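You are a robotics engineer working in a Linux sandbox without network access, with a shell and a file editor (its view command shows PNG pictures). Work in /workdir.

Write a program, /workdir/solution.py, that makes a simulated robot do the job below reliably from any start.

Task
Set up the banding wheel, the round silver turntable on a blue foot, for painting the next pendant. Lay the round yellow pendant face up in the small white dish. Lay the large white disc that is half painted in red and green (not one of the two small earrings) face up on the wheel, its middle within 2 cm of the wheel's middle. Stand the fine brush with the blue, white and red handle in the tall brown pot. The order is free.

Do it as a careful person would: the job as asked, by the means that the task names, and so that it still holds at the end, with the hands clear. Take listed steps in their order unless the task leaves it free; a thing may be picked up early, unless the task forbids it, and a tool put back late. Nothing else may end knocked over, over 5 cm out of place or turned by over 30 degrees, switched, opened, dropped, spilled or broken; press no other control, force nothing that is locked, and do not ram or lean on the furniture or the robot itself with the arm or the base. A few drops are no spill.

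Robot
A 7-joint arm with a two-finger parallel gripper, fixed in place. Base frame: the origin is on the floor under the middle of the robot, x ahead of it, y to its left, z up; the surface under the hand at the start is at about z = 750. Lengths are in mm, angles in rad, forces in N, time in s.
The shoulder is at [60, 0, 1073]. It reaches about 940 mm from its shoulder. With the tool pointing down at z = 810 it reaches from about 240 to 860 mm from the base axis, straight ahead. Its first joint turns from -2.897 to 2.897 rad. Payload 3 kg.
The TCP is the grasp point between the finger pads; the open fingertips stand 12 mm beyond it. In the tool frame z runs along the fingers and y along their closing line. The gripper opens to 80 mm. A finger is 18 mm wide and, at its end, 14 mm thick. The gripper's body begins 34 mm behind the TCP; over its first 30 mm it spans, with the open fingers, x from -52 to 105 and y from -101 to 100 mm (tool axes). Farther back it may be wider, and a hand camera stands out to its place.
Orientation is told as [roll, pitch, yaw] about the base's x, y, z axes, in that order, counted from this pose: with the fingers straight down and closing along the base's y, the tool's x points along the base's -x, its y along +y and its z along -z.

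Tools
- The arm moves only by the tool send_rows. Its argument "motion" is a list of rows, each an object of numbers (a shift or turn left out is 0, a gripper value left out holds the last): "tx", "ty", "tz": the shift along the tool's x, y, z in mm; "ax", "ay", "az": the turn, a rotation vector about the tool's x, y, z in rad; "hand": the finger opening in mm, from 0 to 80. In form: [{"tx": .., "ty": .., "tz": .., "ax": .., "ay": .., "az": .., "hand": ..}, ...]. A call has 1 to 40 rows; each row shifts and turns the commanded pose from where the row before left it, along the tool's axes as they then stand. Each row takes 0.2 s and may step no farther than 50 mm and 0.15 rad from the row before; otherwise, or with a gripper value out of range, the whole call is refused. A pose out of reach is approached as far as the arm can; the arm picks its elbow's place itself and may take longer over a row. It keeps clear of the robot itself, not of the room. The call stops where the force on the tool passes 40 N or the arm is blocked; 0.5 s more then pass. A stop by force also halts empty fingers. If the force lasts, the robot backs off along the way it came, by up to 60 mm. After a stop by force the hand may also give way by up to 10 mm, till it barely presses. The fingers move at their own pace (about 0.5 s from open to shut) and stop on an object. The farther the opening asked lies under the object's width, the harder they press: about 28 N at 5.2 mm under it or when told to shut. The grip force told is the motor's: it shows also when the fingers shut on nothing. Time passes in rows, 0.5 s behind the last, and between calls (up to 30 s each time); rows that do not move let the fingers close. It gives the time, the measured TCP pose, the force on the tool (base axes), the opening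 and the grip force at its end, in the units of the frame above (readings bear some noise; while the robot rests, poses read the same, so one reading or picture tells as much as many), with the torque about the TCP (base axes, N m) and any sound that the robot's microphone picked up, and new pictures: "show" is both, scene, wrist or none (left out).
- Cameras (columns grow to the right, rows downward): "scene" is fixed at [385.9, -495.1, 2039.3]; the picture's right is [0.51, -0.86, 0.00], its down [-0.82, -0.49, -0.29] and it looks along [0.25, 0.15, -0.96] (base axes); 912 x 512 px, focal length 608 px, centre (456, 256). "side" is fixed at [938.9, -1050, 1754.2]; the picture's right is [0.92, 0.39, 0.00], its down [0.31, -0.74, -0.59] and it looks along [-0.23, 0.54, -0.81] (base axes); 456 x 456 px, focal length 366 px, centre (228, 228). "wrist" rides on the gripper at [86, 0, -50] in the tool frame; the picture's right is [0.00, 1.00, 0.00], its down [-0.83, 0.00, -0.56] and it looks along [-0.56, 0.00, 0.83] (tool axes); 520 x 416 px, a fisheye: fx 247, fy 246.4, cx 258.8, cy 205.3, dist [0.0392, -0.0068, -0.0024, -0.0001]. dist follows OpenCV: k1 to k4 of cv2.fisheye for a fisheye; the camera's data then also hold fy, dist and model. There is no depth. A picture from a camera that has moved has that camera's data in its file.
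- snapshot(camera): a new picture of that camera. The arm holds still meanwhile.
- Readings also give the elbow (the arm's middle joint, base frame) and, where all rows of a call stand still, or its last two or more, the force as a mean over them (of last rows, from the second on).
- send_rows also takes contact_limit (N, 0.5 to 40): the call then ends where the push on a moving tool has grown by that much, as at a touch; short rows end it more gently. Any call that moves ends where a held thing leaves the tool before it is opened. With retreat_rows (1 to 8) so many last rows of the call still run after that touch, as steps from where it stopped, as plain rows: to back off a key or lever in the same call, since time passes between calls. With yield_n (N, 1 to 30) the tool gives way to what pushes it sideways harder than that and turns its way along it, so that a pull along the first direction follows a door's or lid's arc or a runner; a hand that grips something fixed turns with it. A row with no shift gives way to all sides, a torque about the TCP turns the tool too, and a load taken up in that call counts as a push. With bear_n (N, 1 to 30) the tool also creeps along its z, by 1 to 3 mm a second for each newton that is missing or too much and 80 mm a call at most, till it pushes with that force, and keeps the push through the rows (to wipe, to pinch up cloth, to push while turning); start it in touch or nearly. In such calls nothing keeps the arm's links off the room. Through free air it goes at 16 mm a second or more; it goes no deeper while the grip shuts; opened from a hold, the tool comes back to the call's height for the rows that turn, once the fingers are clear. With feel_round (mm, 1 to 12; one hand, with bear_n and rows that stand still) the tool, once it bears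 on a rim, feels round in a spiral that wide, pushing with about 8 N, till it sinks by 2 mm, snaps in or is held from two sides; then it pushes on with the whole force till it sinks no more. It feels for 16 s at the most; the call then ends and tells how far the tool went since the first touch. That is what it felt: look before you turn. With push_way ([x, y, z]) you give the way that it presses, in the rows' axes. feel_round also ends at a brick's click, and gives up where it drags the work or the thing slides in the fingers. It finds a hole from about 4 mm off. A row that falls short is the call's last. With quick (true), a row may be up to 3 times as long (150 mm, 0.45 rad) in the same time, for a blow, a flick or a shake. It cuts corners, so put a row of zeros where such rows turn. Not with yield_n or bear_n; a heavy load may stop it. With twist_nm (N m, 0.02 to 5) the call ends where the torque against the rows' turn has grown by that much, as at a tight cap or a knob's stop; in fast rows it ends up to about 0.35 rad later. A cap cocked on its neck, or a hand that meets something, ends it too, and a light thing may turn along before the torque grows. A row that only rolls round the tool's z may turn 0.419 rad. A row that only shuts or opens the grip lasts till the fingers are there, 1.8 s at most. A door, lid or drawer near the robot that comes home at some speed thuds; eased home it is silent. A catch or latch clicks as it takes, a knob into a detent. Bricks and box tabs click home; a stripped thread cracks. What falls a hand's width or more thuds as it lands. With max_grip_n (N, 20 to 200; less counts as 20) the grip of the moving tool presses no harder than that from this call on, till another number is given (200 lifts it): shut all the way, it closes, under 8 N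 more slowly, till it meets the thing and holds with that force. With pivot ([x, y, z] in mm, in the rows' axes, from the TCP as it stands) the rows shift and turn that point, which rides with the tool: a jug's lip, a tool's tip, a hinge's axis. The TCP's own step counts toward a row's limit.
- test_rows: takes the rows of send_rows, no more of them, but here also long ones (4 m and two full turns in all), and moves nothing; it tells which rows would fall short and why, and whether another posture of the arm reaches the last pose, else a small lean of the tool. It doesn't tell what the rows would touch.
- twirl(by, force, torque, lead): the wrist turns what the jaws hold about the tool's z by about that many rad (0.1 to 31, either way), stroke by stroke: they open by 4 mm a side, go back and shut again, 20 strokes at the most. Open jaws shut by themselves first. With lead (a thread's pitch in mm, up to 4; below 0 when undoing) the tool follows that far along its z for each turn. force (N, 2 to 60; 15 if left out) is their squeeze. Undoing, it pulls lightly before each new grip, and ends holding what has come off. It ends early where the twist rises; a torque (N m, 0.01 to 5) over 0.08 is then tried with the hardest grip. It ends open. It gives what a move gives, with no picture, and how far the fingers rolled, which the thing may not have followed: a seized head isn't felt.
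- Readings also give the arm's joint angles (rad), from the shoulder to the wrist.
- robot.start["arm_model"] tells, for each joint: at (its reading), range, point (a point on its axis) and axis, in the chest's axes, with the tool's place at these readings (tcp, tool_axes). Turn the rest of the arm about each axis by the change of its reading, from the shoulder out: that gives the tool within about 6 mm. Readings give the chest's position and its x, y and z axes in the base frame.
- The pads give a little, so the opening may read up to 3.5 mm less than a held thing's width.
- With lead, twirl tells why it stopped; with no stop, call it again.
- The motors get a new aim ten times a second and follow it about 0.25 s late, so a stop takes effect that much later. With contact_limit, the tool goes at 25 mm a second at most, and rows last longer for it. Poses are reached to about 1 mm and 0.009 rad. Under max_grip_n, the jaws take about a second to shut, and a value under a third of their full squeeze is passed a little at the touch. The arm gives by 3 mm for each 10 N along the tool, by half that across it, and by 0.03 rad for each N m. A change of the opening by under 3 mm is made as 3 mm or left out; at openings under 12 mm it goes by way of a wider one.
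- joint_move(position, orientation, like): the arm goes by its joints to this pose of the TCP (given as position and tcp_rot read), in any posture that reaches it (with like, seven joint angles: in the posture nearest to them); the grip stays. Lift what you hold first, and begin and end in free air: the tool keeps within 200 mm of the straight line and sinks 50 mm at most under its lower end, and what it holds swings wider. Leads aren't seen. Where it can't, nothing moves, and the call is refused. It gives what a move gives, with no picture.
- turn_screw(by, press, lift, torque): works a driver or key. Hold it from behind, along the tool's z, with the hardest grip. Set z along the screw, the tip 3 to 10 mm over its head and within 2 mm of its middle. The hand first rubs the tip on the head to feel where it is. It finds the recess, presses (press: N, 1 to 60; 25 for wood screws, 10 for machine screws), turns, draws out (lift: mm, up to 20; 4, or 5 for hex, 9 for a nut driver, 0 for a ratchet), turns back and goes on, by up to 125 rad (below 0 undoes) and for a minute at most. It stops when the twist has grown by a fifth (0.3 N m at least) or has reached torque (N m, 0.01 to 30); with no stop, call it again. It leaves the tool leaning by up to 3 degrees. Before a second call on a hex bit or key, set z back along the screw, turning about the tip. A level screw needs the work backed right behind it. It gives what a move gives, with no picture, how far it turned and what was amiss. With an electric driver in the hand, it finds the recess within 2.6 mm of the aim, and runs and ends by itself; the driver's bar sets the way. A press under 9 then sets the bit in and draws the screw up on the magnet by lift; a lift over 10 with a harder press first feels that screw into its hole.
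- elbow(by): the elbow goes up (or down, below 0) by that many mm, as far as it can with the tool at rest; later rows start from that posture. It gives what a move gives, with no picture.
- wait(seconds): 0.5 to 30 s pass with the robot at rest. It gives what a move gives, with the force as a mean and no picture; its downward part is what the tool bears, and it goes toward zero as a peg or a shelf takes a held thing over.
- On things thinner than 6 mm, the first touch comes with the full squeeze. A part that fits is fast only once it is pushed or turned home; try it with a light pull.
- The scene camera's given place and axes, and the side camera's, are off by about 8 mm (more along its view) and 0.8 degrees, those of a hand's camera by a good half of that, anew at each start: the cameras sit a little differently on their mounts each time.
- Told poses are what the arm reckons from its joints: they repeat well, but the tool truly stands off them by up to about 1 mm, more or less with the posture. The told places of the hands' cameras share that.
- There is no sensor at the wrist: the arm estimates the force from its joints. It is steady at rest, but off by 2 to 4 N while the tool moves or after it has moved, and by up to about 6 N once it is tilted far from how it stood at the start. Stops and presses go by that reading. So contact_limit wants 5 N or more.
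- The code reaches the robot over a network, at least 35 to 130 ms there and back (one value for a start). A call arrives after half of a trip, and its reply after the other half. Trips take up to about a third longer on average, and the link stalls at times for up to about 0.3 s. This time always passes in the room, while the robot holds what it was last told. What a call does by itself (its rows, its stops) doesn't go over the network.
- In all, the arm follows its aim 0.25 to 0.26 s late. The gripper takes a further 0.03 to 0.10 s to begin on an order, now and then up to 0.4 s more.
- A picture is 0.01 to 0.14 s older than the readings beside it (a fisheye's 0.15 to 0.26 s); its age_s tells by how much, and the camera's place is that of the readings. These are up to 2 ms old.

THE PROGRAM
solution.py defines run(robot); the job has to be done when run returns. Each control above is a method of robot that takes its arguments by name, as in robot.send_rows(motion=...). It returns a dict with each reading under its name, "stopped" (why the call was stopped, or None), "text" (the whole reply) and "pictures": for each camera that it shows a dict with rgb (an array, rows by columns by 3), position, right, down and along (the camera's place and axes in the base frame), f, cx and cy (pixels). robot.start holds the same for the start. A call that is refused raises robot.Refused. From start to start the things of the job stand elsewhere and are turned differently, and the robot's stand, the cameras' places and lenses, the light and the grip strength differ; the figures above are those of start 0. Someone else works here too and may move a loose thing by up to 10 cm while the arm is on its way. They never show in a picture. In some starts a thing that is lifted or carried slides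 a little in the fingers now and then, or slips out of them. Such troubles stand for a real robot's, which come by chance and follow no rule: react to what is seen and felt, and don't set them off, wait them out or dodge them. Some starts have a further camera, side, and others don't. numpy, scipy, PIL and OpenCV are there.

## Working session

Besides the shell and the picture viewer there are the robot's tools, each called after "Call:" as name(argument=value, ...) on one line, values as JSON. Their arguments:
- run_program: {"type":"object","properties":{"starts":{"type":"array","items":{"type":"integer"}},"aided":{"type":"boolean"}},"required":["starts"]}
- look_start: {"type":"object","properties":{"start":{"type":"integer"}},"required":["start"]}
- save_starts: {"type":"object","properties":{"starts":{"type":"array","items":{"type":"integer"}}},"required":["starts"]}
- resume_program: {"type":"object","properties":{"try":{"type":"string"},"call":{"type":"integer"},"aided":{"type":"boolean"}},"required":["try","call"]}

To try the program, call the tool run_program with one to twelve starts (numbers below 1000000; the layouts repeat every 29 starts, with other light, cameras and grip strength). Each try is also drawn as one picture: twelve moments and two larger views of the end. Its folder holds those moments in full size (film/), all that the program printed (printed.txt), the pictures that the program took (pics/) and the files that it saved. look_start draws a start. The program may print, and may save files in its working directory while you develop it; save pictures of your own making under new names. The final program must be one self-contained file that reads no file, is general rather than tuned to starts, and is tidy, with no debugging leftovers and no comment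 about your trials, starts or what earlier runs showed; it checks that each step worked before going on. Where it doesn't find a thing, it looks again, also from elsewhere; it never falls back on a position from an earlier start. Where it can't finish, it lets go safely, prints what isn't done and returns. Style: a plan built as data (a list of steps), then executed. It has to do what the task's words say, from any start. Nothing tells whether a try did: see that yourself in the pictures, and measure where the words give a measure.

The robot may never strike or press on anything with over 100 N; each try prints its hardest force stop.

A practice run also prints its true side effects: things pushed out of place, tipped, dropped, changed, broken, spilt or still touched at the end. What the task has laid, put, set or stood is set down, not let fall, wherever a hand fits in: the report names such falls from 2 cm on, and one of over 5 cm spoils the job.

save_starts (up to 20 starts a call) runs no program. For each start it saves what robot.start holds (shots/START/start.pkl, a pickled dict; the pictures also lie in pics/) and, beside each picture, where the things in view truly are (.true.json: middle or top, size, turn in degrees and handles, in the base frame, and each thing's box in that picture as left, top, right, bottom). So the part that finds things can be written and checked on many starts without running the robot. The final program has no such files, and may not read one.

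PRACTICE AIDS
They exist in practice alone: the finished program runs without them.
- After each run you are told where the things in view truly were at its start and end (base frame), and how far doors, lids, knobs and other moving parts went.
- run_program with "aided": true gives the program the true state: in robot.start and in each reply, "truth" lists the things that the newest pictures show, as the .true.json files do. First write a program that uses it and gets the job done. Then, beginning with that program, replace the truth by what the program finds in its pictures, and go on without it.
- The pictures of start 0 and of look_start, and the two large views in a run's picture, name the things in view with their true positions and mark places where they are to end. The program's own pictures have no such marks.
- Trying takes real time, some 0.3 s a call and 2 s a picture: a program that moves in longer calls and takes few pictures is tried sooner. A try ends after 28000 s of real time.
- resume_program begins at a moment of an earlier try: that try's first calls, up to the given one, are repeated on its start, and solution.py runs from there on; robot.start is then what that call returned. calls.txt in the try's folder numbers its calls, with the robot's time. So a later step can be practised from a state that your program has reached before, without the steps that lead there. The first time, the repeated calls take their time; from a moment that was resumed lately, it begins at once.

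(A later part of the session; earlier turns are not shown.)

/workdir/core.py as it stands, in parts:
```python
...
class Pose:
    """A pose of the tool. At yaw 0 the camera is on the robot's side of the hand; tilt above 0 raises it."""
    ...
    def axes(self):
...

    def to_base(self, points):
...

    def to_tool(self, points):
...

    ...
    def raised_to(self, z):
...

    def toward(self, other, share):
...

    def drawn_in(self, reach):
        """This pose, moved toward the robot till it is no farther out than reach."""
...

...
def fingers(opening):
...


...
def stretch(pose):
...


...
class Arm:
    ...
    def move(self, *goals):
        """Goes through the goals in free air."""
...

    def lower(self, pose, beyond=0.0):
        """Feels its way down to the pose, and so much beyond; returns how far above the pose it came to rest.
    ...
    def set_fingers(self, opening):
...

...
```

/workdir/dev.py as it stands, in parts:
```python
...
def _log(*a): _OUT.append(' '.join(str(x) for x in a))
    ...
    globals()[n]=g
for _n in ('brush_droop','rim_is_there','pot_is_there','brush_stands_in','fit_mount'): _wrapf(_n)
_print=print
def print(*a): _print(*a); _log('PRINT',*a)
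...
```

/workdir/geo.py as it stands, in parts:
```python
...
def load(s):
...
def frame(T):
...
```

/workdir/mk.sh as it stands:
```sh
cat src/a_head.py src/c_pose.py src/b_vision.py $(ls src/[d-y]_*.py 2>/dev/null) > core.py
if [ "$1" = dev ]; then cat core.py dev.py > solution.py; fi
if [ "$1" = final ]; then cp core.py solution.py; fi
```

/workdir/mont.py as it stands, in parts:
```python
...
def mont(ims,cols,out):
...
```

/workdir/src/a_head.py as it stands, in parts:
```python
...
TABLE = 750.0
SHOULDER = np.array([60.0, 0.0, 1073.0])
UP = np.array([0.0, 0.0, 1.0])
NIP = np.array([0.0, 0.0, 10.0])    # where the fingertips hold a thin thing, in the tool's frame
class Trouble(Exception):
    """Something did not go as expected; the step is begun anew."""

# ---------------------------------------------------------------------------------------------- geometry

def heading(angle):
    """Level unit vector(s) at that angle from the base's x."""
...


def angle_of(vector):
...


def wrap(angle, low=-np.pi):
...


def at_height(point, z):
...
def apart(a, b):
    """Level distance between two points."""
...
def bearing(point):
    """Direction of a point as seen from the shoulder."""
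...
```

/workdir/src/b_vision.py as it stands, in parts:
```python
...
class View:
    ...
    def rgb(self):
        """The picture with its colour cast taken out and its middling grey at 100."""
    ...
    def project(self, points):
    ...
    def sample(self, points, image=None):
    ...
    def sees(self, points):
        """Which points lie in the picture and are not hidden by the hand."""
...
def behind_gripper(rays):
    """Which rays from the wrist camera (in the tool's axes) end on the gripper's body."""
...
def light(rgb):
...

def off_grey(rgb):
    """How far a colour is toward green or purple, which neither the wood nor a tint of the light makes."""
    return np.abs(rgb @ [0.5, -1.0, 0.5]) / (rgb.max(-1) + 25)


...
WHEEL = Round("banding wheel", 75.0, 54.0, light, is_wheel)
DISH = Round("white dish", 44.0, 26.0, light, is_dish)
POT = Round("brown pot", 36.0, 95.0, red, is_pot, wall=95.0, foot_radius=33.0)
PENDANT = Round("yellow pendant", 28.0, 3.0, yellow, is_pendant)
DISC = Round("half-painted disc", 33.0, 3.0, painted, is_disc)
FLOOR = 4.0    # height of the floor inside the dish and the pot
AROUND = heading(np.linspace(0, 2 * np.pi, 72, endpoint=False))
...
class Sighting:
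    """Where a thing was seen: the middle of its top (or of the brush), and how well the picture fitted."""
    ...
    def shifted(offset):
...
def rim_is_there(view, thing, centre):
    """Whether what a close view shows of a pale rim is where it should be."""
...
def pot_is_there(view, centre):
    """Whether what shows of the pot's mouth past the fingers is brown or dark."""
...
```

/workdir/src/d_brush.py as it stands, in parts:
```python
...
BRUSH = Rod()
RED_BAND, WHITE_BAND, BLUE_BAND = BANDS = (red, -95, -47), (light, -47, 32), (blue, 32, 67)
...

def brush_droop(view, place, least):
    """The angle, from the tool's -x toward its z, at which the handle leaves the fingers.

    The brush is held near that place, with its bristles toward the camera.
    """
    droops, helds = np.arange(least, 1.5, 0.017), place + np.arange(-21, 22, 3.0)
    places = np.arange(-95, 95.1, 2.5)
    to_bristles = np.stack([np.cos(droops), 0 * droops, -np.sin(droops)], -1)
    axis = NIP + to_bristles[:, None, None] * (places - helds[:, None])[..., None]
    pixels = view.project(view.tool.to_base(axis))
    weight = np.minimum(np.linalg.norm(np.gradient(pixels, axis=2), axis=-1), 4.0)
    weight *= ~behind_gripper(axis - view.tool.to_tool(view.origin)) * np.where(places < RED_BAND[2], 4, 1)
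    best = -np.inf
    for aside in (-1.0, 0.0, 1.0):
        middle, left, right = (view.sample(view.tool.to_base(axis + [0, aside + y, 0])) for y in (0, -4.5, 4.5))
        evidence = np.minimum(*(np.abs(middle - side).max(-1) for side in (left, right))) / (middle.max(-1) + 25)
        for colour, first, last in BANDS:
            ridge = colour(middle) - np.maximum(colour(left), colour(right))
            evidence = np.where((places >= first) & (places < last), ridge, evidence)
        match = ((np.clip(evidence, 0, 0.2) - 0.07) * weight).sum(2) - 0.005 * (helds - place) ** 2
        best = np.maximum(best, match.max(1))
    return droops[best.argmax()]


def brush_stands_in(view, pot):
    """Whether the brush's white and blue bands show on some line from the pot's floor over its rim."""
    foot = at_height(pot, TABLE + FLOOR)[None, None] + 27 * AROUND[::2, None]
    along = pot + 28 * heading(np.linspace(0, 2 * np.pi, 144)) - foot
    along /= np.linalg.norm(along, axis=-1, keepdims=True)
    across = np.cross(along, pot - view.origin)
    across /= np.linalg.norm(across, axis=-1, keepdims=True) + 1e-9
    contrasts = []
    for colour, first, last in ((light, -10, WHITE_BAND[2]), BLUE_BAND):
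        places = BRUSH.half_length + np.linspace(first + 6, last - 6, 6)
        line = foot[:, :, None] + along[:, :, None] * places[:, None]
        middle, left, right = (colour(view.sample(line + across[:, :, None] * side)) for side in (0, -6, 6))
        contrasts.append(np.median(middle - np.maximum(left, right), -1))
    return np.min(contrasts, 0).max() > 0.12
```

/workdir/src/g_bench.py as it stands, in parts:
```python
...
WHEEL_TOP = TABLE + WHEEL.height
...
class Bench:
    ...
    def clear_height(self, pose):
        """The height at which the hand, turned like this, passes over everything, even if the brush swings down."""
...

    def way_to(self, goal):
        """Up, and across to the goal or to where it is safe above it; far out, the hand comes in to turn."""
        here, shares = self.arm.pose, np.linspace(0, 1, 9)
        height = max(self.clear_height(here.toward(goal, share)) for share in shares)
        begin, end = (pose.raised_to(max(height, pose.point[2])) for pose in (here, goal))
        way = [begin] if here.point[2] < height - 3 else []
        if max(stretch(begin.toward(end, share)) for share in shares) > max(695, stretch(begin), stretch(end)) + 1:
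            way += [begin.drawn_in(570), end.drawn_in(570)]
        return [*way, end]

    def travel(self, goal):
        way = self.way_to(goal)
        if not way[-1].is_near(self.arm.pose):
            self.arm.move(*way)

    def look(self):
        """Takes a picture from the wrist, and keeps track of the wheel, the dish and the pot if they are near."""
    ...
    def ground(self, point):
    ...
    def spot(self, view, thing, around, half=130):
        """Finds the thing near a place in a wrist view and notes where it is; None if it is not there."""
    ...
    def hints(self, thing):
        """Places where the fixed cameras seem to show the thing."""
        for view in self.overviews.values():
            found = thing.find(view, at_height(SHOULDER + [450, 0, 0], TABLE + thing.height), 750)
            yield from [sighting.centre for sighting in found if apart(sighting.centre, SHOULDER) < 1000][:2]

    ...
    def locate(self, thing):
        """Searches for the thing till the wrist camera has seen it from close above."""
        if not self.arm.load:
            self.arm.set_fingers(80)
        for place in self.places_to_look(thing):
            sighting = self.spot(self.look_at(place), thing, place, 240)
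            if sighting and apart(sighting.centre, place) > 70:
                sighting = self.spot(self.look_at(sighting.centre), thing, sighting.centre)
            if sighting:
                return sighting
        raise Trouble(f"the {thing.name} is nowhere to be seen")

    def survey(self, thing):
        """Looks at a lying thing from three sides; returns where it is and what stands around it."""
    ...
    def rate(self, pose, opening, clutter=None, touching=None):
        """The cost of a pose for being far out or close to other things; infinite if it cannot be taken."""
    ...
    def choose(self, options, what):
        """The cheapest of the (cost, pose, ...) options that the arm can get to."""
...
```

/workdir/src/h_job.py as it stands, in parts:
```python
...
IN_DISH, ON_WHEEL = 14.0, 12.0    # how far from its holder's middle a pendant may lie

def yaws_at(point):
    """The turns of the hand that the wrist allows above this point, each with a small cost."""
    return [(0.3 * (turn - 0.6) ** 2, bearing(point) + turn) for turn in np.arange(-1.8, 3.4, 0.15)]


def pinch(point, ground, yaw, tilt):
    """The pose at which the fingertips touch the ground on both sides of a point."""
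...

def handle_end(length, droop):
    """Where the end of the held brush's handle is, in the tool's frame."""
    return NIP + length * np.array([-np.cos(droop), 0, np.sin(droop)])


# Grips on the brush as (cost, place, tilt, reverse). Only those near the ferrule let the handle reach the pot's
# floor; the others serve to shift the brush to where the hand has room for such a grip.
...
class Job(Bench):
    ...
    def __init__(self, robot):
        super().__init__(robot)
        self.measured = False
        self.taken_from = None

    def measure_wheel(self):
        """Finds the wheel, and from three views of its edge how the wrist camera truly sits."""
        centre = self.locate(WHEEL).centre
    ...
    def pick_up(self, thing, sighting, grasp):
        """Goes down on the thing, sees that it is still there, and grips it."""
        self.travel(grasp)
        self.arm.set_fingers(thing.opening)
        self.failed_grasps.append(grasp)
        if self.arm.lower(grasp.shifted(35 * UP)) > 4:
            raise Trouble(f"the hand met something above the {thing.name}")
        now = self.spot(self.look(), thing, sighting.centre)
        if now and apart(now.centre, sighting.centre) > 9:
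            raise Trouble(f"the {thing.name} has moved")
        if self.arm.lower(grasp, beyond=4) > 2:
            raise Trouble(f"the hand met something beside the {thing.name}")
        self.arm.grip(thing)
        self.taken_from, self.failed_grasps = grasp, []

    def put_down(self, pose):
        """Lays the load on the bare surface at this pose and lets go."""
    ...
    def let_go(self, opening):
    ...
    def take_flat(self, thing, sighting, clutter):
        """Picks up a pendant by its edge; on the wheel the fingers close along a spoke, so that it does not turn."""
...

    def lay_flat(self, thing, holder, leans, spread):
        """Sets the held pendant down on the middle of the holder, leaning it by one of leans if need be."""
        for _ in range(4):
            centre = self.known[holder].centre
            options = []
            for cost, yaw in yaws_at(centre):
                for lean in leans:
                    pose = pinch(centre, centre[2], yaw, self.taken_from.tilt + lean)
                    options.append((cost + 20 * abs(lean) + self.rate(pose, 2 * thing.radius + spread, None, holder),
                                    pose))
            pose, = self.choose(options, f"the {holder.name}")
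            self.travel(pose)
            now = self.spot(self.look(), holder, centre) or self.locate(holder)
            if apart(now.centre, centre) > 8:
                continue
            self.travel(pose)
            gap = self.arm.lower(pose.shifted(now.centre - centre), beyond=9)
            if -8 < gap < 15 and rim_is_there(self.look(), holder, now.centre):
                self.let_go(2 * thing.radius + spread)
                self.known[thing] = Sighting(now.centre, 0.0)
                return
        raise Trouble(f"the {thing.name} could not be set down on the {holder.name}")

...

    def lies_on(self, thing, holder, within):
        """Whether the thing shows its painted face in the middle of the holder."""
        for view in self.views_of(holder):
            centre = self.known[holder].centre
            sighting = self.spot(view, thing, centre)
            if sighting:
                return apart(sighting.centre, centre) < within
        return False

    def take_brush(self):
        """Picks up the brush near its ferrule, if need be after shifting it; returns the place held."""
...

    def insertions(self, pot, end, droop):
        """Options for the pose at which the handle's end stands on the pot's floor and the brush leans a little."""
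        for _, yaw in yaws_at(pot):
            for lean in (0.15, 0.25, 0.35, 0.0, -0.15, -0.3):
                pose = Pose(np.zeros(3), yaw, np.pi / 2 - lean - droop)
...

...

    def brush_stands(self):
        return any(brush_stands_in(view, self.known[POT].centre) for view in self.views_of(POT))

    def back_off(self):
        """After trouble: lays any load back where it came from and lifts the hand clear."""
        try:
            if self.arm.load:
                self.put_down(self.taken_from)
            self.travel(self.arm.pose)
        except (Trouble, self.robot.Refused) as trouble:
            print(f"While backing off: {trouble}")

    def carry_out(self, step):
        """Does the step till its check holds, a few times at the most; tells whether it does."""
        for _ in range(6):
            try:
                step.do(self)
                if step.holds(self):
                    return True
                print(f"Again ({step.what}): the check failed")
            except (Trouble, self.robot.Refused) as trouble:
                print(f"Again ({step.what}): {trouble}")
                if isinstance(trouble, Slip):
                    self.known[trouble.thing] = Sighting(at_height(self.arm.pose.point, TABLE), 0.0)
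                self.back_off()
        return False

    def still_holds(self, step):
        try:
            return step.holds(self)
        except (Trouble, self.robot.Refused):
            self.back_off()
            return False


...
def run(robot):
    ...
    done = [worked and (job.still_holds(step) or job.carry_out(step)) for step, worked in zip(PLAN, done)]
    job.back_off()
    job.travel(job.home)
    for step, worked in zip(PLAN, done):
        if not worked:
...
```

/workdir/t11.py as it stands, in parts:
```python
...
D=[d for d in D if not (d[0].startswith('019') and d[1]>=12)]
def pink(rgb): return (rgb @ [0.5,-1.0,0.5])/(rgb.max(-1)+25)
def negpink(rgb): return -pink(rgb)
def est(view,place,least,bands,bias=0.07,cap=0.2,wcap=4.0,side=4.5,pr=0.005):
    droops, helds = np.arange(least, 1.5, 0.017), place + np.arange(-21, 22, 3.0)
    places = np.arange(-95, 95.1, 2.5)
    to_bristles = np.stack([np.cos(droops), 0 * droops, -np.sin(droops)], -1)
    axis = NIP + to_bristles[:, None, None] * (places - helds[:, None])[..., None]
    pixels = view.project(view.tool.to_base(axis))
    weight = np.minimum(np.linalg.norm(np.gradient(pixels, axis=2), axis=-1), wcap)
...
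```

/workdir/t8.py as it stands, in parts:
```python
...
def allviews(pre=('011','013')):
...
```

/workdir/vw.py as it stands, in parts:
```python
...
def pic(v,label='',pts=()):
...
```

```bash
cd /workdir && python3 - <<'E'
def sub(f,a,b):
    s=open(f).read(); assert s.count(a)==1,(f,a,s.count(a)); open(f,'w').write(s.replace(a,b))
def between(f,a,b,new):
    s=open(f).read(); i=s.index(a); j=s.index(b,i); open(f,'w').write(s[:i]+new+s[j:])

sub('src/b_vision.py','''def off_grey(rgb):
    """How far a colour is toward green or purple, which neither the wood nor a tint of the light makes."""
    return np.abs(rgb @ [0.5, -1.0, 0.5]) / (rgb.max(-1) + 25)
''','''def pink(rgb):
    return rgb @ [0.5, -1.0, 0.5] / (rgb.max(-1) + 25)


def off_grey(rgb):
    """How far a colour is toward green or pink, which neither the wood nor a tint of the light makes."""
    return np.abs(pink(rgb))
''')
between('src/d_brush.py','def brush_droop','def brush_stands_in','''class HeldBrush:
    """How the brush sits in the fingers: held near a place on it, with its bristles toward the camera.

    Its droop is the angle, from the tool's -x toward its z, at which the handle leaves the fingers. The brush can
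    swing there, so each view adds to a belief over all droops, in which a change of droop has its price.
    """
    MARKS = ((pink, *RED_BAND[1:], 4), (*WHITE_BAND, 1), (*BLUE_BAND, 1), (lambda rgb: -pink(rgb), 84, 96, 1))
    SWING_PRICE = 40.0

    def __init__(self, place, droop):
        self.place = place
        self.droops = np.arange(droop, 1.5, 0.017)
        self.belief = -self.SWING_PRICE * (self.droops > droop)

    @property
    def droop(self):
        return self.droops[self.belief.argmax()]

    @property
    def end(self):
        """Where the end of the handle is, in the tool's frame."""
        return NIP + (BRUSH.half_length + self.place) * np.array([-np.cos(self.droop), 0, np.sin(self.droop)])

    def watch(self, view):
        slides, places = np.arange(-24, 19, 3.0), np.arange(-95, 95.1, 2.5)
        to_bristles = np.stack([np.cos(self.droops), 0 * self.droops, -np.sin(self.droops)], -1)
        axis = NIP + to_bristles[:, None, None] * (places - self.place - slides[:, None])[..., None]
        pixels = view.project(view.tool.to_base(axis))
        weight = np.minimum(np.linalg.norm(np.gradient(pixels, axis=2), axis=-1), 4.0)
        weight *= ~behind_gripper(axis - view.tool.to_tool(view.origin))
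        matches = []
        for aside in (-1.0, 0.0, 1.0):
            middle, left, right = (view.sample(view.tool.to_base(axis + [0, aside + y, 0])) for y in (0, -4.5, 4.5))
            match = -0.14 * (slides + 2) ** 2
            for colour, first, last, worth in self.MARKS:
                ridge = colour(middle) - np.maximum(colour(left), colour(right))
                evidence = (np.clip(ridge / 0.04, 0, 2.9) - 1) * weight
                match = match + worth * evidence[..., (places >= first) & (places < last)].sum(2)
            matches.append(match.max(1))
        self.belief = np.maximum(self.belief, self.belief.max() - self.SWING_PRICE) + np.max(matches, 0)


''')
between('src/h_job.py','def handle_end','# Grips on','')

sub('src/a_head.py','''

# ---------------------------------------------------------------------------------------------- geometry''','''

class Missing(Trouble):
    """A thing was searched for all over the table, in vain."""


# ---------------------------------------------------------------------------------------------- geometry''')
between('src/g_bench.py','    def way_to','    def travel','''    def detour(self, begin, end):
        """Poses that lead a load past the pot and the dish on the robot's side, so that it cannot fall in."""
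        way = at_height(end.point - begin.point, 0)
        if not self.arm.load or apart(begin.point, end.point) < 150:
            return []
        inward = np.cross(UP, way) / np.linalg.norm(way)
        inward *= np.sign(inward @ (SHOULDER - begin.point))
        offsets = [self.known[holder].centre - begin.point for holder in (POT, DISH)
                   if holder in self.known and apart(self.known[holder].centre, end.point) > 110]
        passes = sorted((offset @ way / (way @ way), offset @ inward + 90) for offset in offsets)
        return [begin.toward(end, share).shifted(aside * inward) for share, aside in passes
                if 0.05 < share < 0.95 and 10 < aside < 250]

    def way_to(self, goal):
        """Up, and across to the goal or to where it is safe above it; far out, the hand comes in to turn."""
        here, shares = self.arm.pose, np.linspace(0, 1, 9)
        height = max(self.clear_height(here.toward(goal, share)) for share in shares)
        begin, end = (pose.raised_to(max(height, pose.point[2])) for pose in (here, goal))
        way = [begin] if here.point[2] < height - 3 else []
        if max(stretch(begin.toward(end, share)) for share in shares) > max(695, stretch(begin), stretch(end)) + 1:
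            inner = begin.drawn_in(570), end.drawn_in(570)
            return [*way, inner[0], *self.detour(*inner), inner[1], end]
        return [*way, *self.detour(begin, end), end]

''')
sub('src/g_bench.py','if apart(sighting.centre, SHOULDER) < 1000][:2]','if 300 < apart(sighting.centre, SHOULDER) < 900][:2]')
sub('src/g_bench.py','raise Trouble(f"the {thing.name} is nowhere to be seen")','raise Missing(f"the {thing.name} is nowhere to be seen")')

sub('src/h_job.py','''        self.taken_from = None

''','''        self.taken_from = None
        self.fallen = set()

''')
sub('src/h_job.py','''        self.taken_from, self.failed_grasps = grasp, []
''','''        self.taken_from, self.failed_grasps = grasp, []
        self.fallen.discard(thing)
''')
sub('src/h_job.py','''def yaws_at(point):
    """The turns of the hand that the wrist allows above this point, each with a small cost."""
    return [(0.3 * (turn - 0.6) ** 2, bearing(point) + turn) for turn in np.arange(-1.8, 3.4, 0.15)]
''','''def yaws_at(point, liked=0.6):
    """The yaws that the wrist allows above this point, each with a small cost for being off the liked turn."""
    return [(0.3 * (turn - liked) ** 2, bearing(point) + turn) for turn in np.arange(-1.8, 3.4, 0.15)]
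''')
between('src/h_job.py','    def lay_flat','    def lies_on','''    def lay_flat(self, thing, holder, leans, spread, stand_off):
        """Sets the held pendant down on the middle of the holder, leaning it by one of leans if need be.

        The hand first looks from stand_off beside that place, and comes in low from there.
        """
        for _ in range(5):
            centre = self.known[holder].centre
            liked = wrap(angle_of(self.taken_from.point - centre) - bearing(centre), -2.35) if stand_off else 0.6
            options = []
            for cost, yaw in yaws_at(centre, liked):
                for lean in leans:
                    pose = pinch(centre, centre[2], yaw, self.taken_from.tilt + lean)
                    rating = self.rate(pose, 2 * thing.radius + spread, None, holder) + sum(
                        self.rate(pose.shifted(share * (stand_off * heading(yaw) + 70 * UP) + 14 * UP), 80)
                        for share in (0.5, 1.0) if stand_off)
                    options.append((cost + 20 * abs(lean) + rating, pose))
            pose, = self.choose(options, f"the {holder.name}")
            self.travel(pose.shifted(stand_off * heading(pose.yaw)))
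            now = self.spot(self.look(), holder, centre) or self.locate(holder)
            if apart(now.centre, centre) > 8 or abs(self.arm.pose.yaw - pose.yaw) > 0.05:
                continue
            pose = pose.shifted(now.centre - centre)
            self.arm.move(pose.shifted(14 * UP))
            if (rim_is_there(self.look(), holder, now.centre) and -8 < self.arm.lower(pose, beyond=9) < 10
                    and rim_is_there(self.look(), holder, now.centre)):
                self.let_go(2 * thing.radius + spread)
                self.known[thing] = Sighting(now.centre, 0.0)
                return
        raise Trouble(f"the {thing.name} could not be set down on the {holder.name}")

    def lay_pendant(self):
        pendant, clutter = self.survey(PENDANT)
        if apart(pendant.centre, self.known[DISH].centre) > IN_DISH:
            self.take_flat(PENDANT, pendant, clutter)
            self.lay_flat(PENDANT, DISH, leans=(0.0, -0.15, 0.15, -0.3, 0.3), spread=6, stand_off=95)

    def lay_disc(self):
        if PENDANT in self.known and self.ground(self.known[PENDANT].centre) == WHEEL_TOP:
            raise Trouble("the wheel is not free")
        disc, clutter = self.survey(DISC)
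        if DISC in self.fallen or apart(disc.centre, self.known[WHEEL].centre) > ON_WHEEL:
            self.take_flat(DISC, disc, clutter)
            self.lay_flat(DISC, WHEEL, leans=(0.0,), spread=12, stand_off=0)

''')
between('src/h_job.py','    def insertions','    def brush_stands','''    def insertions(self, pot, held):
        """Options for the pose at which the handle's end stands on the pot's floor and the brush leans a little."""
        for _, yaw in yaws_at(pot):
            for lean in (0.15, 0.25, 0.35, 0.0, -0.15, -0.3):
                pose = Pose(np.zeros(3), yaw, np.pi / 2 - lean - held.droop)
                foot = at_height(pot, TABLE + FLOOR) + heading(yaw) * POT.height * np.tan(lean) / 2
                pose = pose.shifted(foot - pose.to_base(held.end))
                turn = yaw - bearing(pot)
                cost = 12 * abs(lean - 0.15) + 4 * pose.tilt * min(abs(turn + 1.6), abs(turn - 2.3) + 0.3)
                if -0.05 < pose.tilt < 1.3:
                    yield cost + self.rate(pose, 30), pose

    def stand_brush(self):
        """Turns the brush upright short of the pot, looks at both, and stands it on the pot's floor."""
        if BRUSH in self.fallen and self.brush_stands():
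            return
        held = HeldBrush(self.take_brush(), -self.taken_from.tilt)
        self.hang, aimed = BRUSH.half_length + held.place + NIP[2], False
        for _ in range(8):
            centre, end = self.known[POT].centre, held.end
            pose, = self.choose(self.insertions(centre, held), "the pot")
            above = pose.shifted(centre + 30 * UP - pose.to_base(end))
            if not aimed:
                self.travel(above.shifted(120 * heading(pose.yaw)).drawn_in(max(570, apart(centre, SHOULDER) - 130)))
                held.watch(self.look())
                aimed = self.spot(self.view, POT, centre) or self.locate(POT)
                continue
            self.travel(above)
            held.watch(self.look())
            if np.linalg.norm(held.end - end) > 15:
                continue
            aimed = (pot_is_there(self.view, centre) and self.arm.lower(pose, beyond=9) < 25
                     and pot_is_there(self.look(), centre))
            if aimed:
                self.arm.set_fingers(30)
                self.skyline = TABLE + FLOOR + 2 * BRUSH.half_length
                self.arm.move(self.arm.pose.shifted(-80 * pose.axes[:, 2]))
                return
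        raise Trouble("the brush could not be stood in the pot")

''')
between('src/h_job.py','    def carry_out','    def still_holds','''    def carry_out(self, step):
        """Does the step till its check holds or patience runs out; tells whether it holds."""
        patience = 12
        while patience > 0:
            patience -= 1
            try:
                step.do(self)
                if step.holds(self):
                    return True
                print(f"Again ({step.what}): the check failed")
            except (Trouble, self.robot.Refused) as trouble:
                print(f"Again ({step.what}): {trouble}")
                if isinstance(trouble, Missing):
                    patience -= 4
                if isinstance(trouble, Slip):
                    self.fallen.add(trouble.thing)
                    self.known[trouble.thing] = Sighting(at_height(self.arm.pose.point, TABLE), 0.0)
                self.back_off()
        return False

''')
sub('src/h_job.py','''    def back_off(self):
        """After trouble: lays any load back where it came from and lifts the hand clear."""
        try:
            if self.arm.load:
                self.put_down(self.taken_from)
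            self.travel(self.arm.pose)
''','''    def back_off(self, goal=None):
        """Lays any load back where it came from, and lifts the hand clear or takes it to the goal."""
        try:
            if self.arm.load:
                self.put_down(self.taken_from)
            self.travel(goal or self.arm.pose)
''')
sub('src/h_job.py','''    job.back_off()
    job.travel(job.home)
''','''    job.back_off(job.home)
''')
sub('dev.py',"('brush_droop','rim_is_there'","('rim_is_there'")
sub('dev.py',"_print=print","""_watch=HeldBrush.watch
def _watch2(self,view):
    _watch(self,view); _log(' droop',round(float(self.droop),2))
HeldBrush.watch=_watch2
_print=print""")
E
sh mk.sh dev; cat > t13.py <<'E'
from t8 import *
R={'rim':[], 'pot':[]}
for r,i,v in allviews(('011','013','019','020')):
    t=v.truth.get('brush pot')
    if v.load is BRUSH and t and 'fine paint brush' in v.truth:
        c=at_height(t['centre'],845); b=np.array(v.truth['fine paint brush']['centre'])
        if apart(b,c)<25 and b[2]<990: R['pot'].append((r,i,v,c))
pickle.dump(R,open('there.pkl','wb'))
ims=[]
for r,i,v,c in R['pot'][::2][:24]:
    im=pic(v,f'{r[4:]} {i}',[c+34*AROUND,c+45*AROUND]); x,y=v.project(c).astype(int); y=min(y,336); ims.append(cv2.resize(im[y-80:y+80,x-80:x+80],None,fx=1.5,fy=1.5))
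print(len(R['pot'])); mont(ims,6,'v/a.png')
E
python3 t13.py
```

```text
52
```

View /workdir/v/a.png

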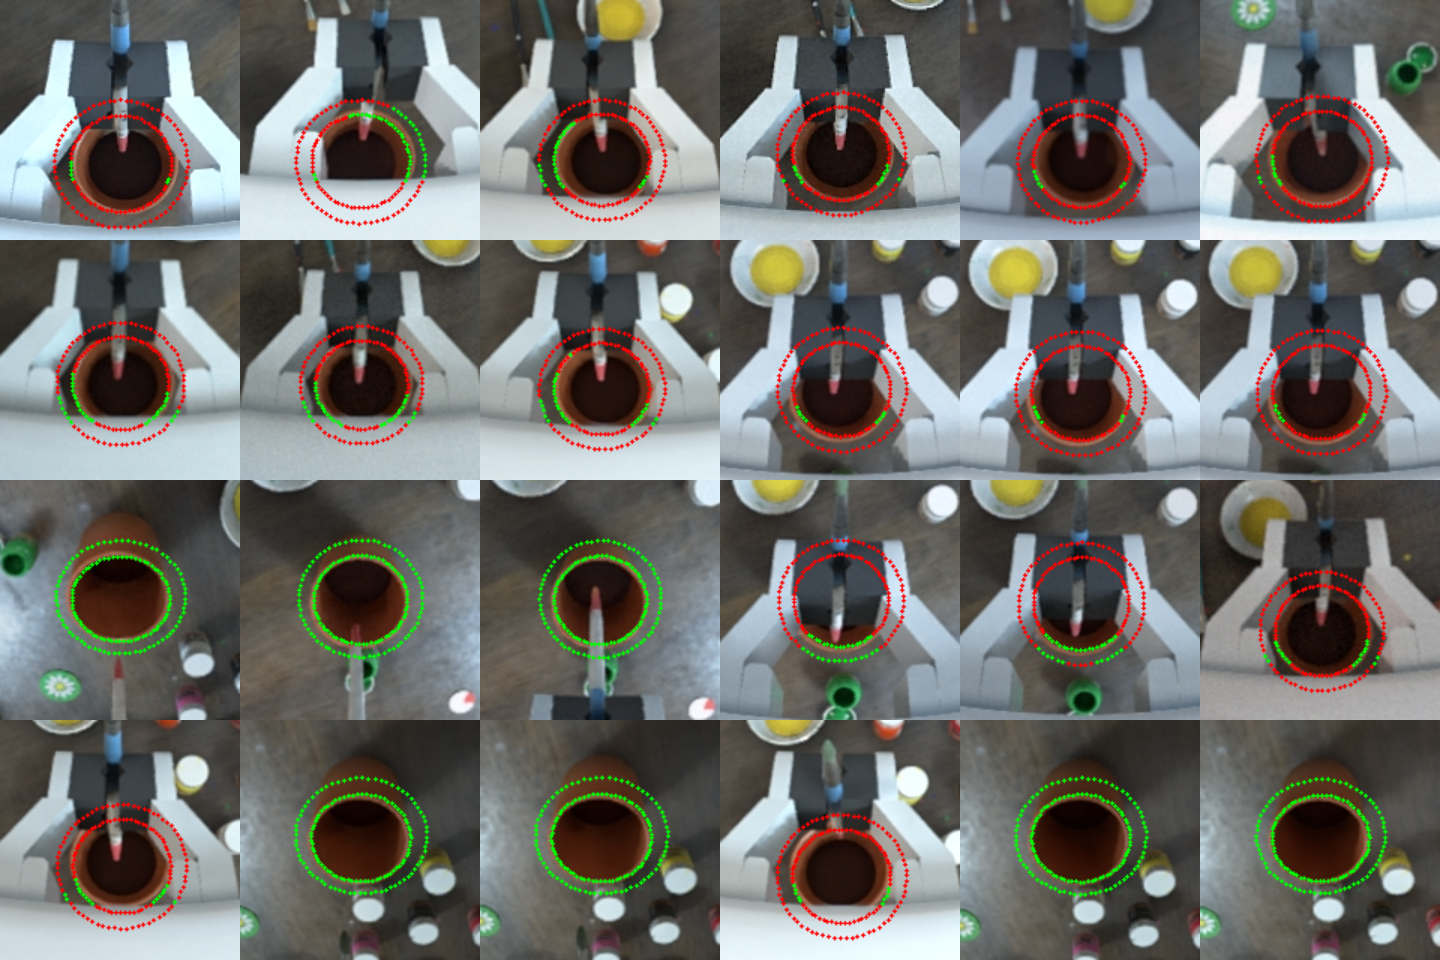

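```bash
cd /workdir && cat > t14.py <<'E'
from t8 import *
R=pickle.load(open('there.pkl','rb'))['pot']
def f_old(view,centre):
    mouth = centre + AROUND[:, None] * np.arange(9, 31, 3)[:, None]
    rgb = view.sample(mouth)[view.sees(mouth) & (np.abs(view.tool.to_tool(mouth)[..., 1]) > 6)]
    return np.mean((red(rgb) > 0.2) | (light(rgb) < -0.4)) if len(rgb)>4 else np.nan
def f_new(view,centre):
    mouth = centre + AROUND[:, None] * np.arange(18, 33, 2)[:, None]
    rgb = view.sample(mouth)[view.sees(mouth) & (np.abs(view.tool.to_tool(mouth)[..., 1]) > 6)]
    return np.mean((red(rgb) > 0.2) | (light(rgb) < -0.5)) if len(rgb)>4 else np.nan
for f in (f_old,f_new):
  for hi in (True,False):
    S=[x for x in R if (x[2].tool.point[2]>960)==hi]
    print(f.__name__,hi,len(S))
    for d in (0,3,15,25,40,70):
        a=np.array([[f(v,c+d*w) for w in AROUND[::9]] for r,i,v,c in S]).ravel()
        print('  ',d,np.round(np.nanpercentile(a,[0,5,50,75,90]),2),'nan',np.isnan(a).sum())
E
python3 t14.py
```

```text
f_old True 41
   0 [0.87 0.88 1.   1.   1.  ] nan 8
   3 [0.4  0.87 0.99 1.   1.  ] nan 6
   15 [0.32 0.67 0.89 0.96 0.99] nan 11
   25 [0.   0.48 0.76 0.95 0.99] nan 22
   40 [0.   0.05 0.52 0.93 1.  ] nan 28
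   70 [0.   0.   0.   0.   0.03] nan 142
f_old False 11
   0 [0.86 0.86 0.95 1.   1.  ] nan 0
   3 [0.83 0.85 0.97 1.   1.  ] nan 0
   15 [0.19 0.75 0.97 1.   1.  ] nan 0
   25 [0.   0.25 0.92 1.   1.  ] nan 0
   40 [0.   0.   0.34 0.81 1.  ] nan 0
   70 [0. 0. 0. 0. 0.] nan 23
f_new True 41
   0 [0.71 0.75 0.96 1.   1.  ] nan 8
   3 [0.29 0.71 0.95 0.99 1.  ] nan 4
   15 [0.   0.4  0.74 0.87 0.95] nan 8
   25 [0.   0.24 0.56 0.82 0.94] nan 18
   40 [0.   0.   0.44 0.8  0.96] nan 24
   70 [0.   0.   0.   0.   0.07] nan 130
f_new False 11
   0 [0.54 0.54 0.75 0.92 0.93] nan 0
   3 [0.45 0.53 0.8  0.92 0.97] nan 0
   15 [0.12 0.2  0.6  0.8  0.88] nan 0
   25 [0.   0.02 0.49 0.73 0.9 ] nan 0
   40 [0.   0.   0.16 0.63 0.85] nan 0
   70 [0. 0. 0. 0. 0.] nan 22
```

Call:
run_program(starts=[2,7,9,10,11,13], aided=true)

```text
start 2: the program ran to its end; ended at 767 s after 636 calls; force stops 0; side effects: ring pendant tipped; ring pendant was dropped, not set down; picture: runs/022_start2/film.png
truly, at the start (base frame, mm): yellow pendant middle [296.0, 694.0, 805.0], turned 73.0 degrees; mixing dish middle [573.0, 481.0, 763.0], turned -29.0 degrees; half-painted pendant middle [646.0, 161.0, 751.0], turned 151.0 degrees; banding wheel top top [297.0, 665.0, 804.0], turned -45.0 degrees; fine paint brush middle [782.0, 188.0, 753.0], turned 162.0 degrees; brush pot middle [617.0, 317.0, 797.0], turned 6.0 degrees; bangle stand middle [1275.0, 247.0, 865.0], turned 143.0 degrees; flat paint brush middle [403.0, 453.0, 754.0], turned -53.0 degrees; resin brush middle [426.0, 476.0, 753.0], turned -49.0 degrees
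truly, at the end (base frame, mm): yellow pendant middle [443.0, 593.0, 751.0], turned 67.0 degrees; mixing dish middle [573.0, 481.0, 763.0], turned -29.0 degrees; half-painted pendant middle [639.0, 170.0, 751.0], turned 148.0 degrees; banding wheel top top [297.0, 665.0, 804.0], turned -47.0 degrees; fine paint brush middle [610.0, 339.0, 835.0], turned 116.0 degrees; brush pot middle [617.0, 317.0, 797.0], turned 6.0 degrees; bangle stand middle [1275.0, 247.0, 865.0], turned 143.0 degrees; flat paint brush middle [403.0, 453.0, 754.0], turned -53.0 degrees; resin brush middle [426.0, 476.0, 753.0], turned -49.0 degrees
truly, parts that move: banding wheel turns from 0 (shut) to 360 (open) degrees: 0 at the start, -1.7 to 0.1 on the way, -1.7 at the end
Again (lay the yellow pendant in the dish): the yellow pendant left the fingers
Again (lay the yellow pendant in the dish): the yellow pendant is nowhere to be seen
Again (lay the yellow pendant in the dish): the yellow pendant is nowhere to be seen
Again (lay the yellow pendant in the dish): the yellow pendant is nowhere to be seen
Again (lay the half-painted disc on the wheel): the hand cannot get at the banding wheel
Again (lay the half-painted disc on the wheel): the hand cannot get at the banding wheel
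Again (lay the half-painted disc on the wheel): the hand cannot get at the banding wheel
Again (lay the half-painted disc on the wheel): the hand cannot get at the banding wheel
Again (lay the half-painted disc on the wheel): the hand cannot get at the banding wheel
Again (lay the half-painted disc on the wheel): the hand cannot get at the banding wheel
Again (lay the half-painted disc on the wheel): the hand cannot get at the banding wheel
Again (lay the half-painted disc on the wheel): the hand cannot get at the banding wheel
Again (lay the half-painted disc on the wheel): the hand cannot get at the banding wheel
Again (lay the half-painted disc on the wheel): the hand cannot get at the banding wheel
Again (lay the half-painted disc on the wheel): the hand cannot get at the banding wheel
Again (lay the half-painted disc on the wheel): the hand cannot get at the banding wheel
Not done: lay the yellow pendant in the dish
Not done: lay the half-painted disc on the wheel

start 7: the program ran to its end; ended at 253 s after 108 calls; force stops 0; side effects: none; picture: runs/022_start7/film.png
truly, at the start (base frame, mm): yellow pendant middle [300.0, 699.0, 805.0], turned 56.0 degrees; mixing dish middle [628.0, 417.0, 763.0], turned -84.0 degrees; half-painted pendant middle [551.0, 275.0, 751.0], turned -116.0 degrees; banding wheel top top [297.0, 665.0, 804.0], turned -45.0 degrees; fine paint brush middle [782.0, 188.0, 753.0], turned 162.0 degrees; brush pot middle [732.0, 326.0, 797.0], turned -67.0 degrees; bangle stand middle [1246.0, 271.0, 865.0], turned -45.0 degrees
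truly, at the end (base frame, mm): yellow pendant middle [628.0, 417.0, 755.0], turned 69.0 degrees; mixing dish middle [629.0, 417.0, 763.0], turned -84.0 degrees; half-painted pendant middle [297.0, 666.0, 805.0], turned -73.0 degrees; banding wheel top top [297.0, 665.0, 804.0], turned -39.0 degrees; fine paint brush middle [724.0, 347.0, 834.0], turned 112.0 degrees; brush pot middle [732.0, 326.0, 797.0], turned -67.0 degrees; bangle stand middle [1246.0, 271.0, 865.0], turned -45.0 degrees
truly, parts that move: banding wheel turns from 0 (shut) to 360 (open) degrees: 0 at the start, 0 to 6.4 on the way, 6.1 at the end

start 9: the program ran to its end; ended at 196 s after 89 calls; force stops 0; side effects: none; picture: runs/022_start9/film.png
truly, at the start (base frame, mm): yellow pendant middle [617.0, 122.0, 805.0], turned 79.0 degrees; mixing dish middle [524.0, -228.0, 763.0], turned 59.0 degrees; half-painted pendant middle [564.0, -367.0, 751.0], turned -27.0 degrees; banding wheel top top [630.0, 160.0, 804.0], turned -90.0 degrees; fine paint brush middle [636.0, -520.0, 753.0], turned 117.0 degrees; brush pot middle [693.0, -266.0, 797.0], turned -47.0 degrees; bangle stand middle [1085.0, -847.0, 865.0], turned 91.0 degrees; flat paint brush middle [555.0, -65.0, 754.0], turned -98.0 degrees; resin brush middle [588.0, -65.0, 753.0], turned -94.0 degrees; banding wheel middle [630.0, 160.0, 798.0], turned to -0.0 degrees (shut 0.0, open 360.0); banding wheel base middle [630.0, 160.0, 768.0], turned -90.0 degrees; pencil middle [530.0, 220.0, 754.0], turned -86.0 degrees
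truly, at the end (base frame, mm): yellow pendant middle [524.0, -228.0, 755.0], turned 177.0 degrees; mixing dish middle [525.0, -228.0, 763.0], turned 59.0 degrees; half-painted pendant middle [630.0, 160.0, 805.0], turned -47.0 degrees; banding wheel top top [630.0, 160.0, 804.0], turned -93.0 degrees; fine paint brush middle [706.0, -248.0, 835.0], turned 64.0 degrees; brush pot middle [693.0, -266.0, 797.0], turned -47.0 degrees; bangle stand middle [1085.0, -847.0, 865.0], turned 91.0 degrees; flat paint brush middle [555.0, -65.0, 754.0], turned -98.0 degrees; resin brush middle [588.0, -65.0, 753.0], turned -94.0 degrees; banding wheel middle [630.0, 160.0, 798.0], turned to -3.4 degrees (shut 0.0, open 360.0); banding wheel base middle [630.0, 160.0, 768.0], turned -90.0 degrees; pencil middle [530.0, 220.0, 754.0], turned -86.0 degrees
truly, parts that move: banding wheel turns from 0 (shut) to 360 (open) degrees: -0 at the start, -3.4 to -0 on the way, -3.4 at the end

start 10: the program ran to its end; ended at 194 s after 87 calls; force stops 0; side effects: none; picture: runs/022_start10/film.png
truly, at the start (base frame, mm): yellow pendant middle [311.0, 668.0, 805.0], turned -126.0 degrees; mixing dish middle [583.0, 468.0, 763.0], turned 71.0 degrees; half-painted pendant middle [735.0, 80.0, 751.0], turned -153.0 degrees; banding wheel top top [332.0, 629.0, 804.0], turned -45.0 degrees; fine paint brush middle [818.0, 153.0, 753.0], turned 162.0 degrees; brush pot middle [607.0, 262.0, 797.0], turned -159.0 degrees; bangle stand middle [1341.0, 222.0, 865.0], turned -51.0 degrees
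truly, at the end (base frame, mm): yellow pendant middle [583.0, 468.0, 755.0], turned -9.0 degrees; mixing dish middle [583.0, 468.0, 763.0], turned 71.0 degrees; half-painted pendant middle [332.0, 630.0, 805.0], turned -94.0 degrees; banding wheel top top [333.0, 630.0, 804.0], turned -48.0 degrees; fine paint brush middle [601.0, 283.0, 835.0], turned 110.0 degrees; brush pot middle [607.0, 262.0, 797.0], turned -159.0 degrees; bangle stand middle [1341.0, 222.0, 865.0], turned -51.0 degrees
truly, parts that move: banding wheel turns from 0 (shut) to 360 (open) degrees: 0 at the start, -3.4 to 0 on the way, -3.3 at the end

start 11: the program ran to its end; ended at 281 s after 124 calls; force stops 0; side effects: none; picture: runs/022_start11/film.png
truly, at the start (base frame, mm): yellow pendant middle [614.0, 185.0, 805.0], turned -16.0 degrees; mixing dish middle [657.0, -236.0, 763.0], turned -20.0 degrees; half-painted pendant middle [511.0, -230.0, 751.0], turned -100.0 degrees; banding wheel top top [630.0, 210.0, 804.0], turned -90.0 degrees; fine paint brush middle [636.0, -470.0, 753.0], turned 117.0 degrees; brush pot middle [523.0, -346.0, 797.0], turned 81.0 degrees; bangle stand middle [1022.0, -740.0, 865.0], turned -90.0 degrees; flat paint brush middle [555.0, -15.0, 754.0], turned -98.0 degrees
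truly, at the end (base frame, mm): yellow pendant middle [656.0, -236.0, 755.0], turned 115.0 degrees; mixing dish middle [656.0, -236.0, 763.0], turned -20.0 degrees; half-painted pendant middle [630.0, 209.0, 805.0], turned 7.0 degrees; banding wheel top top [630.0, 210.0, 804.0], turned -89.0 degrees; fine paint brush middle [534.0, -326.0, 835.0], turned 49.0 degrees; brush pot middle [523.0, -346.0, 797.0], turned 81.0 degrees; bangle stand middle [1022.0, -740.0, 865.0], turned -90.0 degrees; flat paint brush middle [555.0, -15.0, 754.0], turned -98.0 degrees
truly, parts that move: banding wheel turns from 0 (shut) to 360 (open) degrees: -0 at the start, -1.4 to 1.4 on the way, 1.2 at the end
Again (stand the fine brush in the pot): the hand met something beside the fine brush

start 13: the program ran to its end; ended at 263 s after 127 calls; force stops 1, the hardest at 40 N; side effects: none; picture: runs/022_start13/film.png
truly, at the start (base frame, mm): yellow pendant middle [266.0, 655.0, 805.0], turned -10.0 degrees; mixing dish middle [486.0, 530.0, 763.0], turned 143.0 degrees; half-painted pendant middle [649.0, 146.0, 751.0], turned -43.0 degrees; banding wheel top top [297.0, 665.0, 804.0], turned -45.0 degrees; fine paint brush middle [782.0, 188.0, 753.0], turned 162.0 degrees; brush pot middle [632.0, 443.0, 797.0], turned -132.0 degrees; bangle stand middle [1309.0, 257.0, 865.0], turned -61.0 degrees
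truly, at the end (base frame, mm): yellow pendant middle [485.0, 528.0, 755.0], turned 54.0 degrees; mixing dish middle [485.0, 528.0, 763.0], turned 142.0 degrees; half-painted pendant middle [297.0, 665.0, 805.0], turned -4.0 degrees; banding wheel top top [297.0, 665.0, 804.0], turned -45.0 degrees; fine paint brush middle [619.0, 461.0, 834.0], turned 123.0 degrees; brush pot middle [632.0, 443.0, 797.0], turned -132.0 degrees; bangle stand middle [1309.0, 257.0, 865.0], turned -61.0 degrees
truly, parts that move: banding wheel turns from 0 (shut) to 360 (open) degrees: -0 at the start, -2.1 to -0 on the way, -0.3 at the end
Again (lay the yellow pendant in the dish): the fingers closed to 66 mm, which is not the yellow pendant
Again (lay the half-painted disc on the wheel): the half-painted disc left the fingers
Again (lay the half-painted disc on the wheel): the half-painted disc has moved
```

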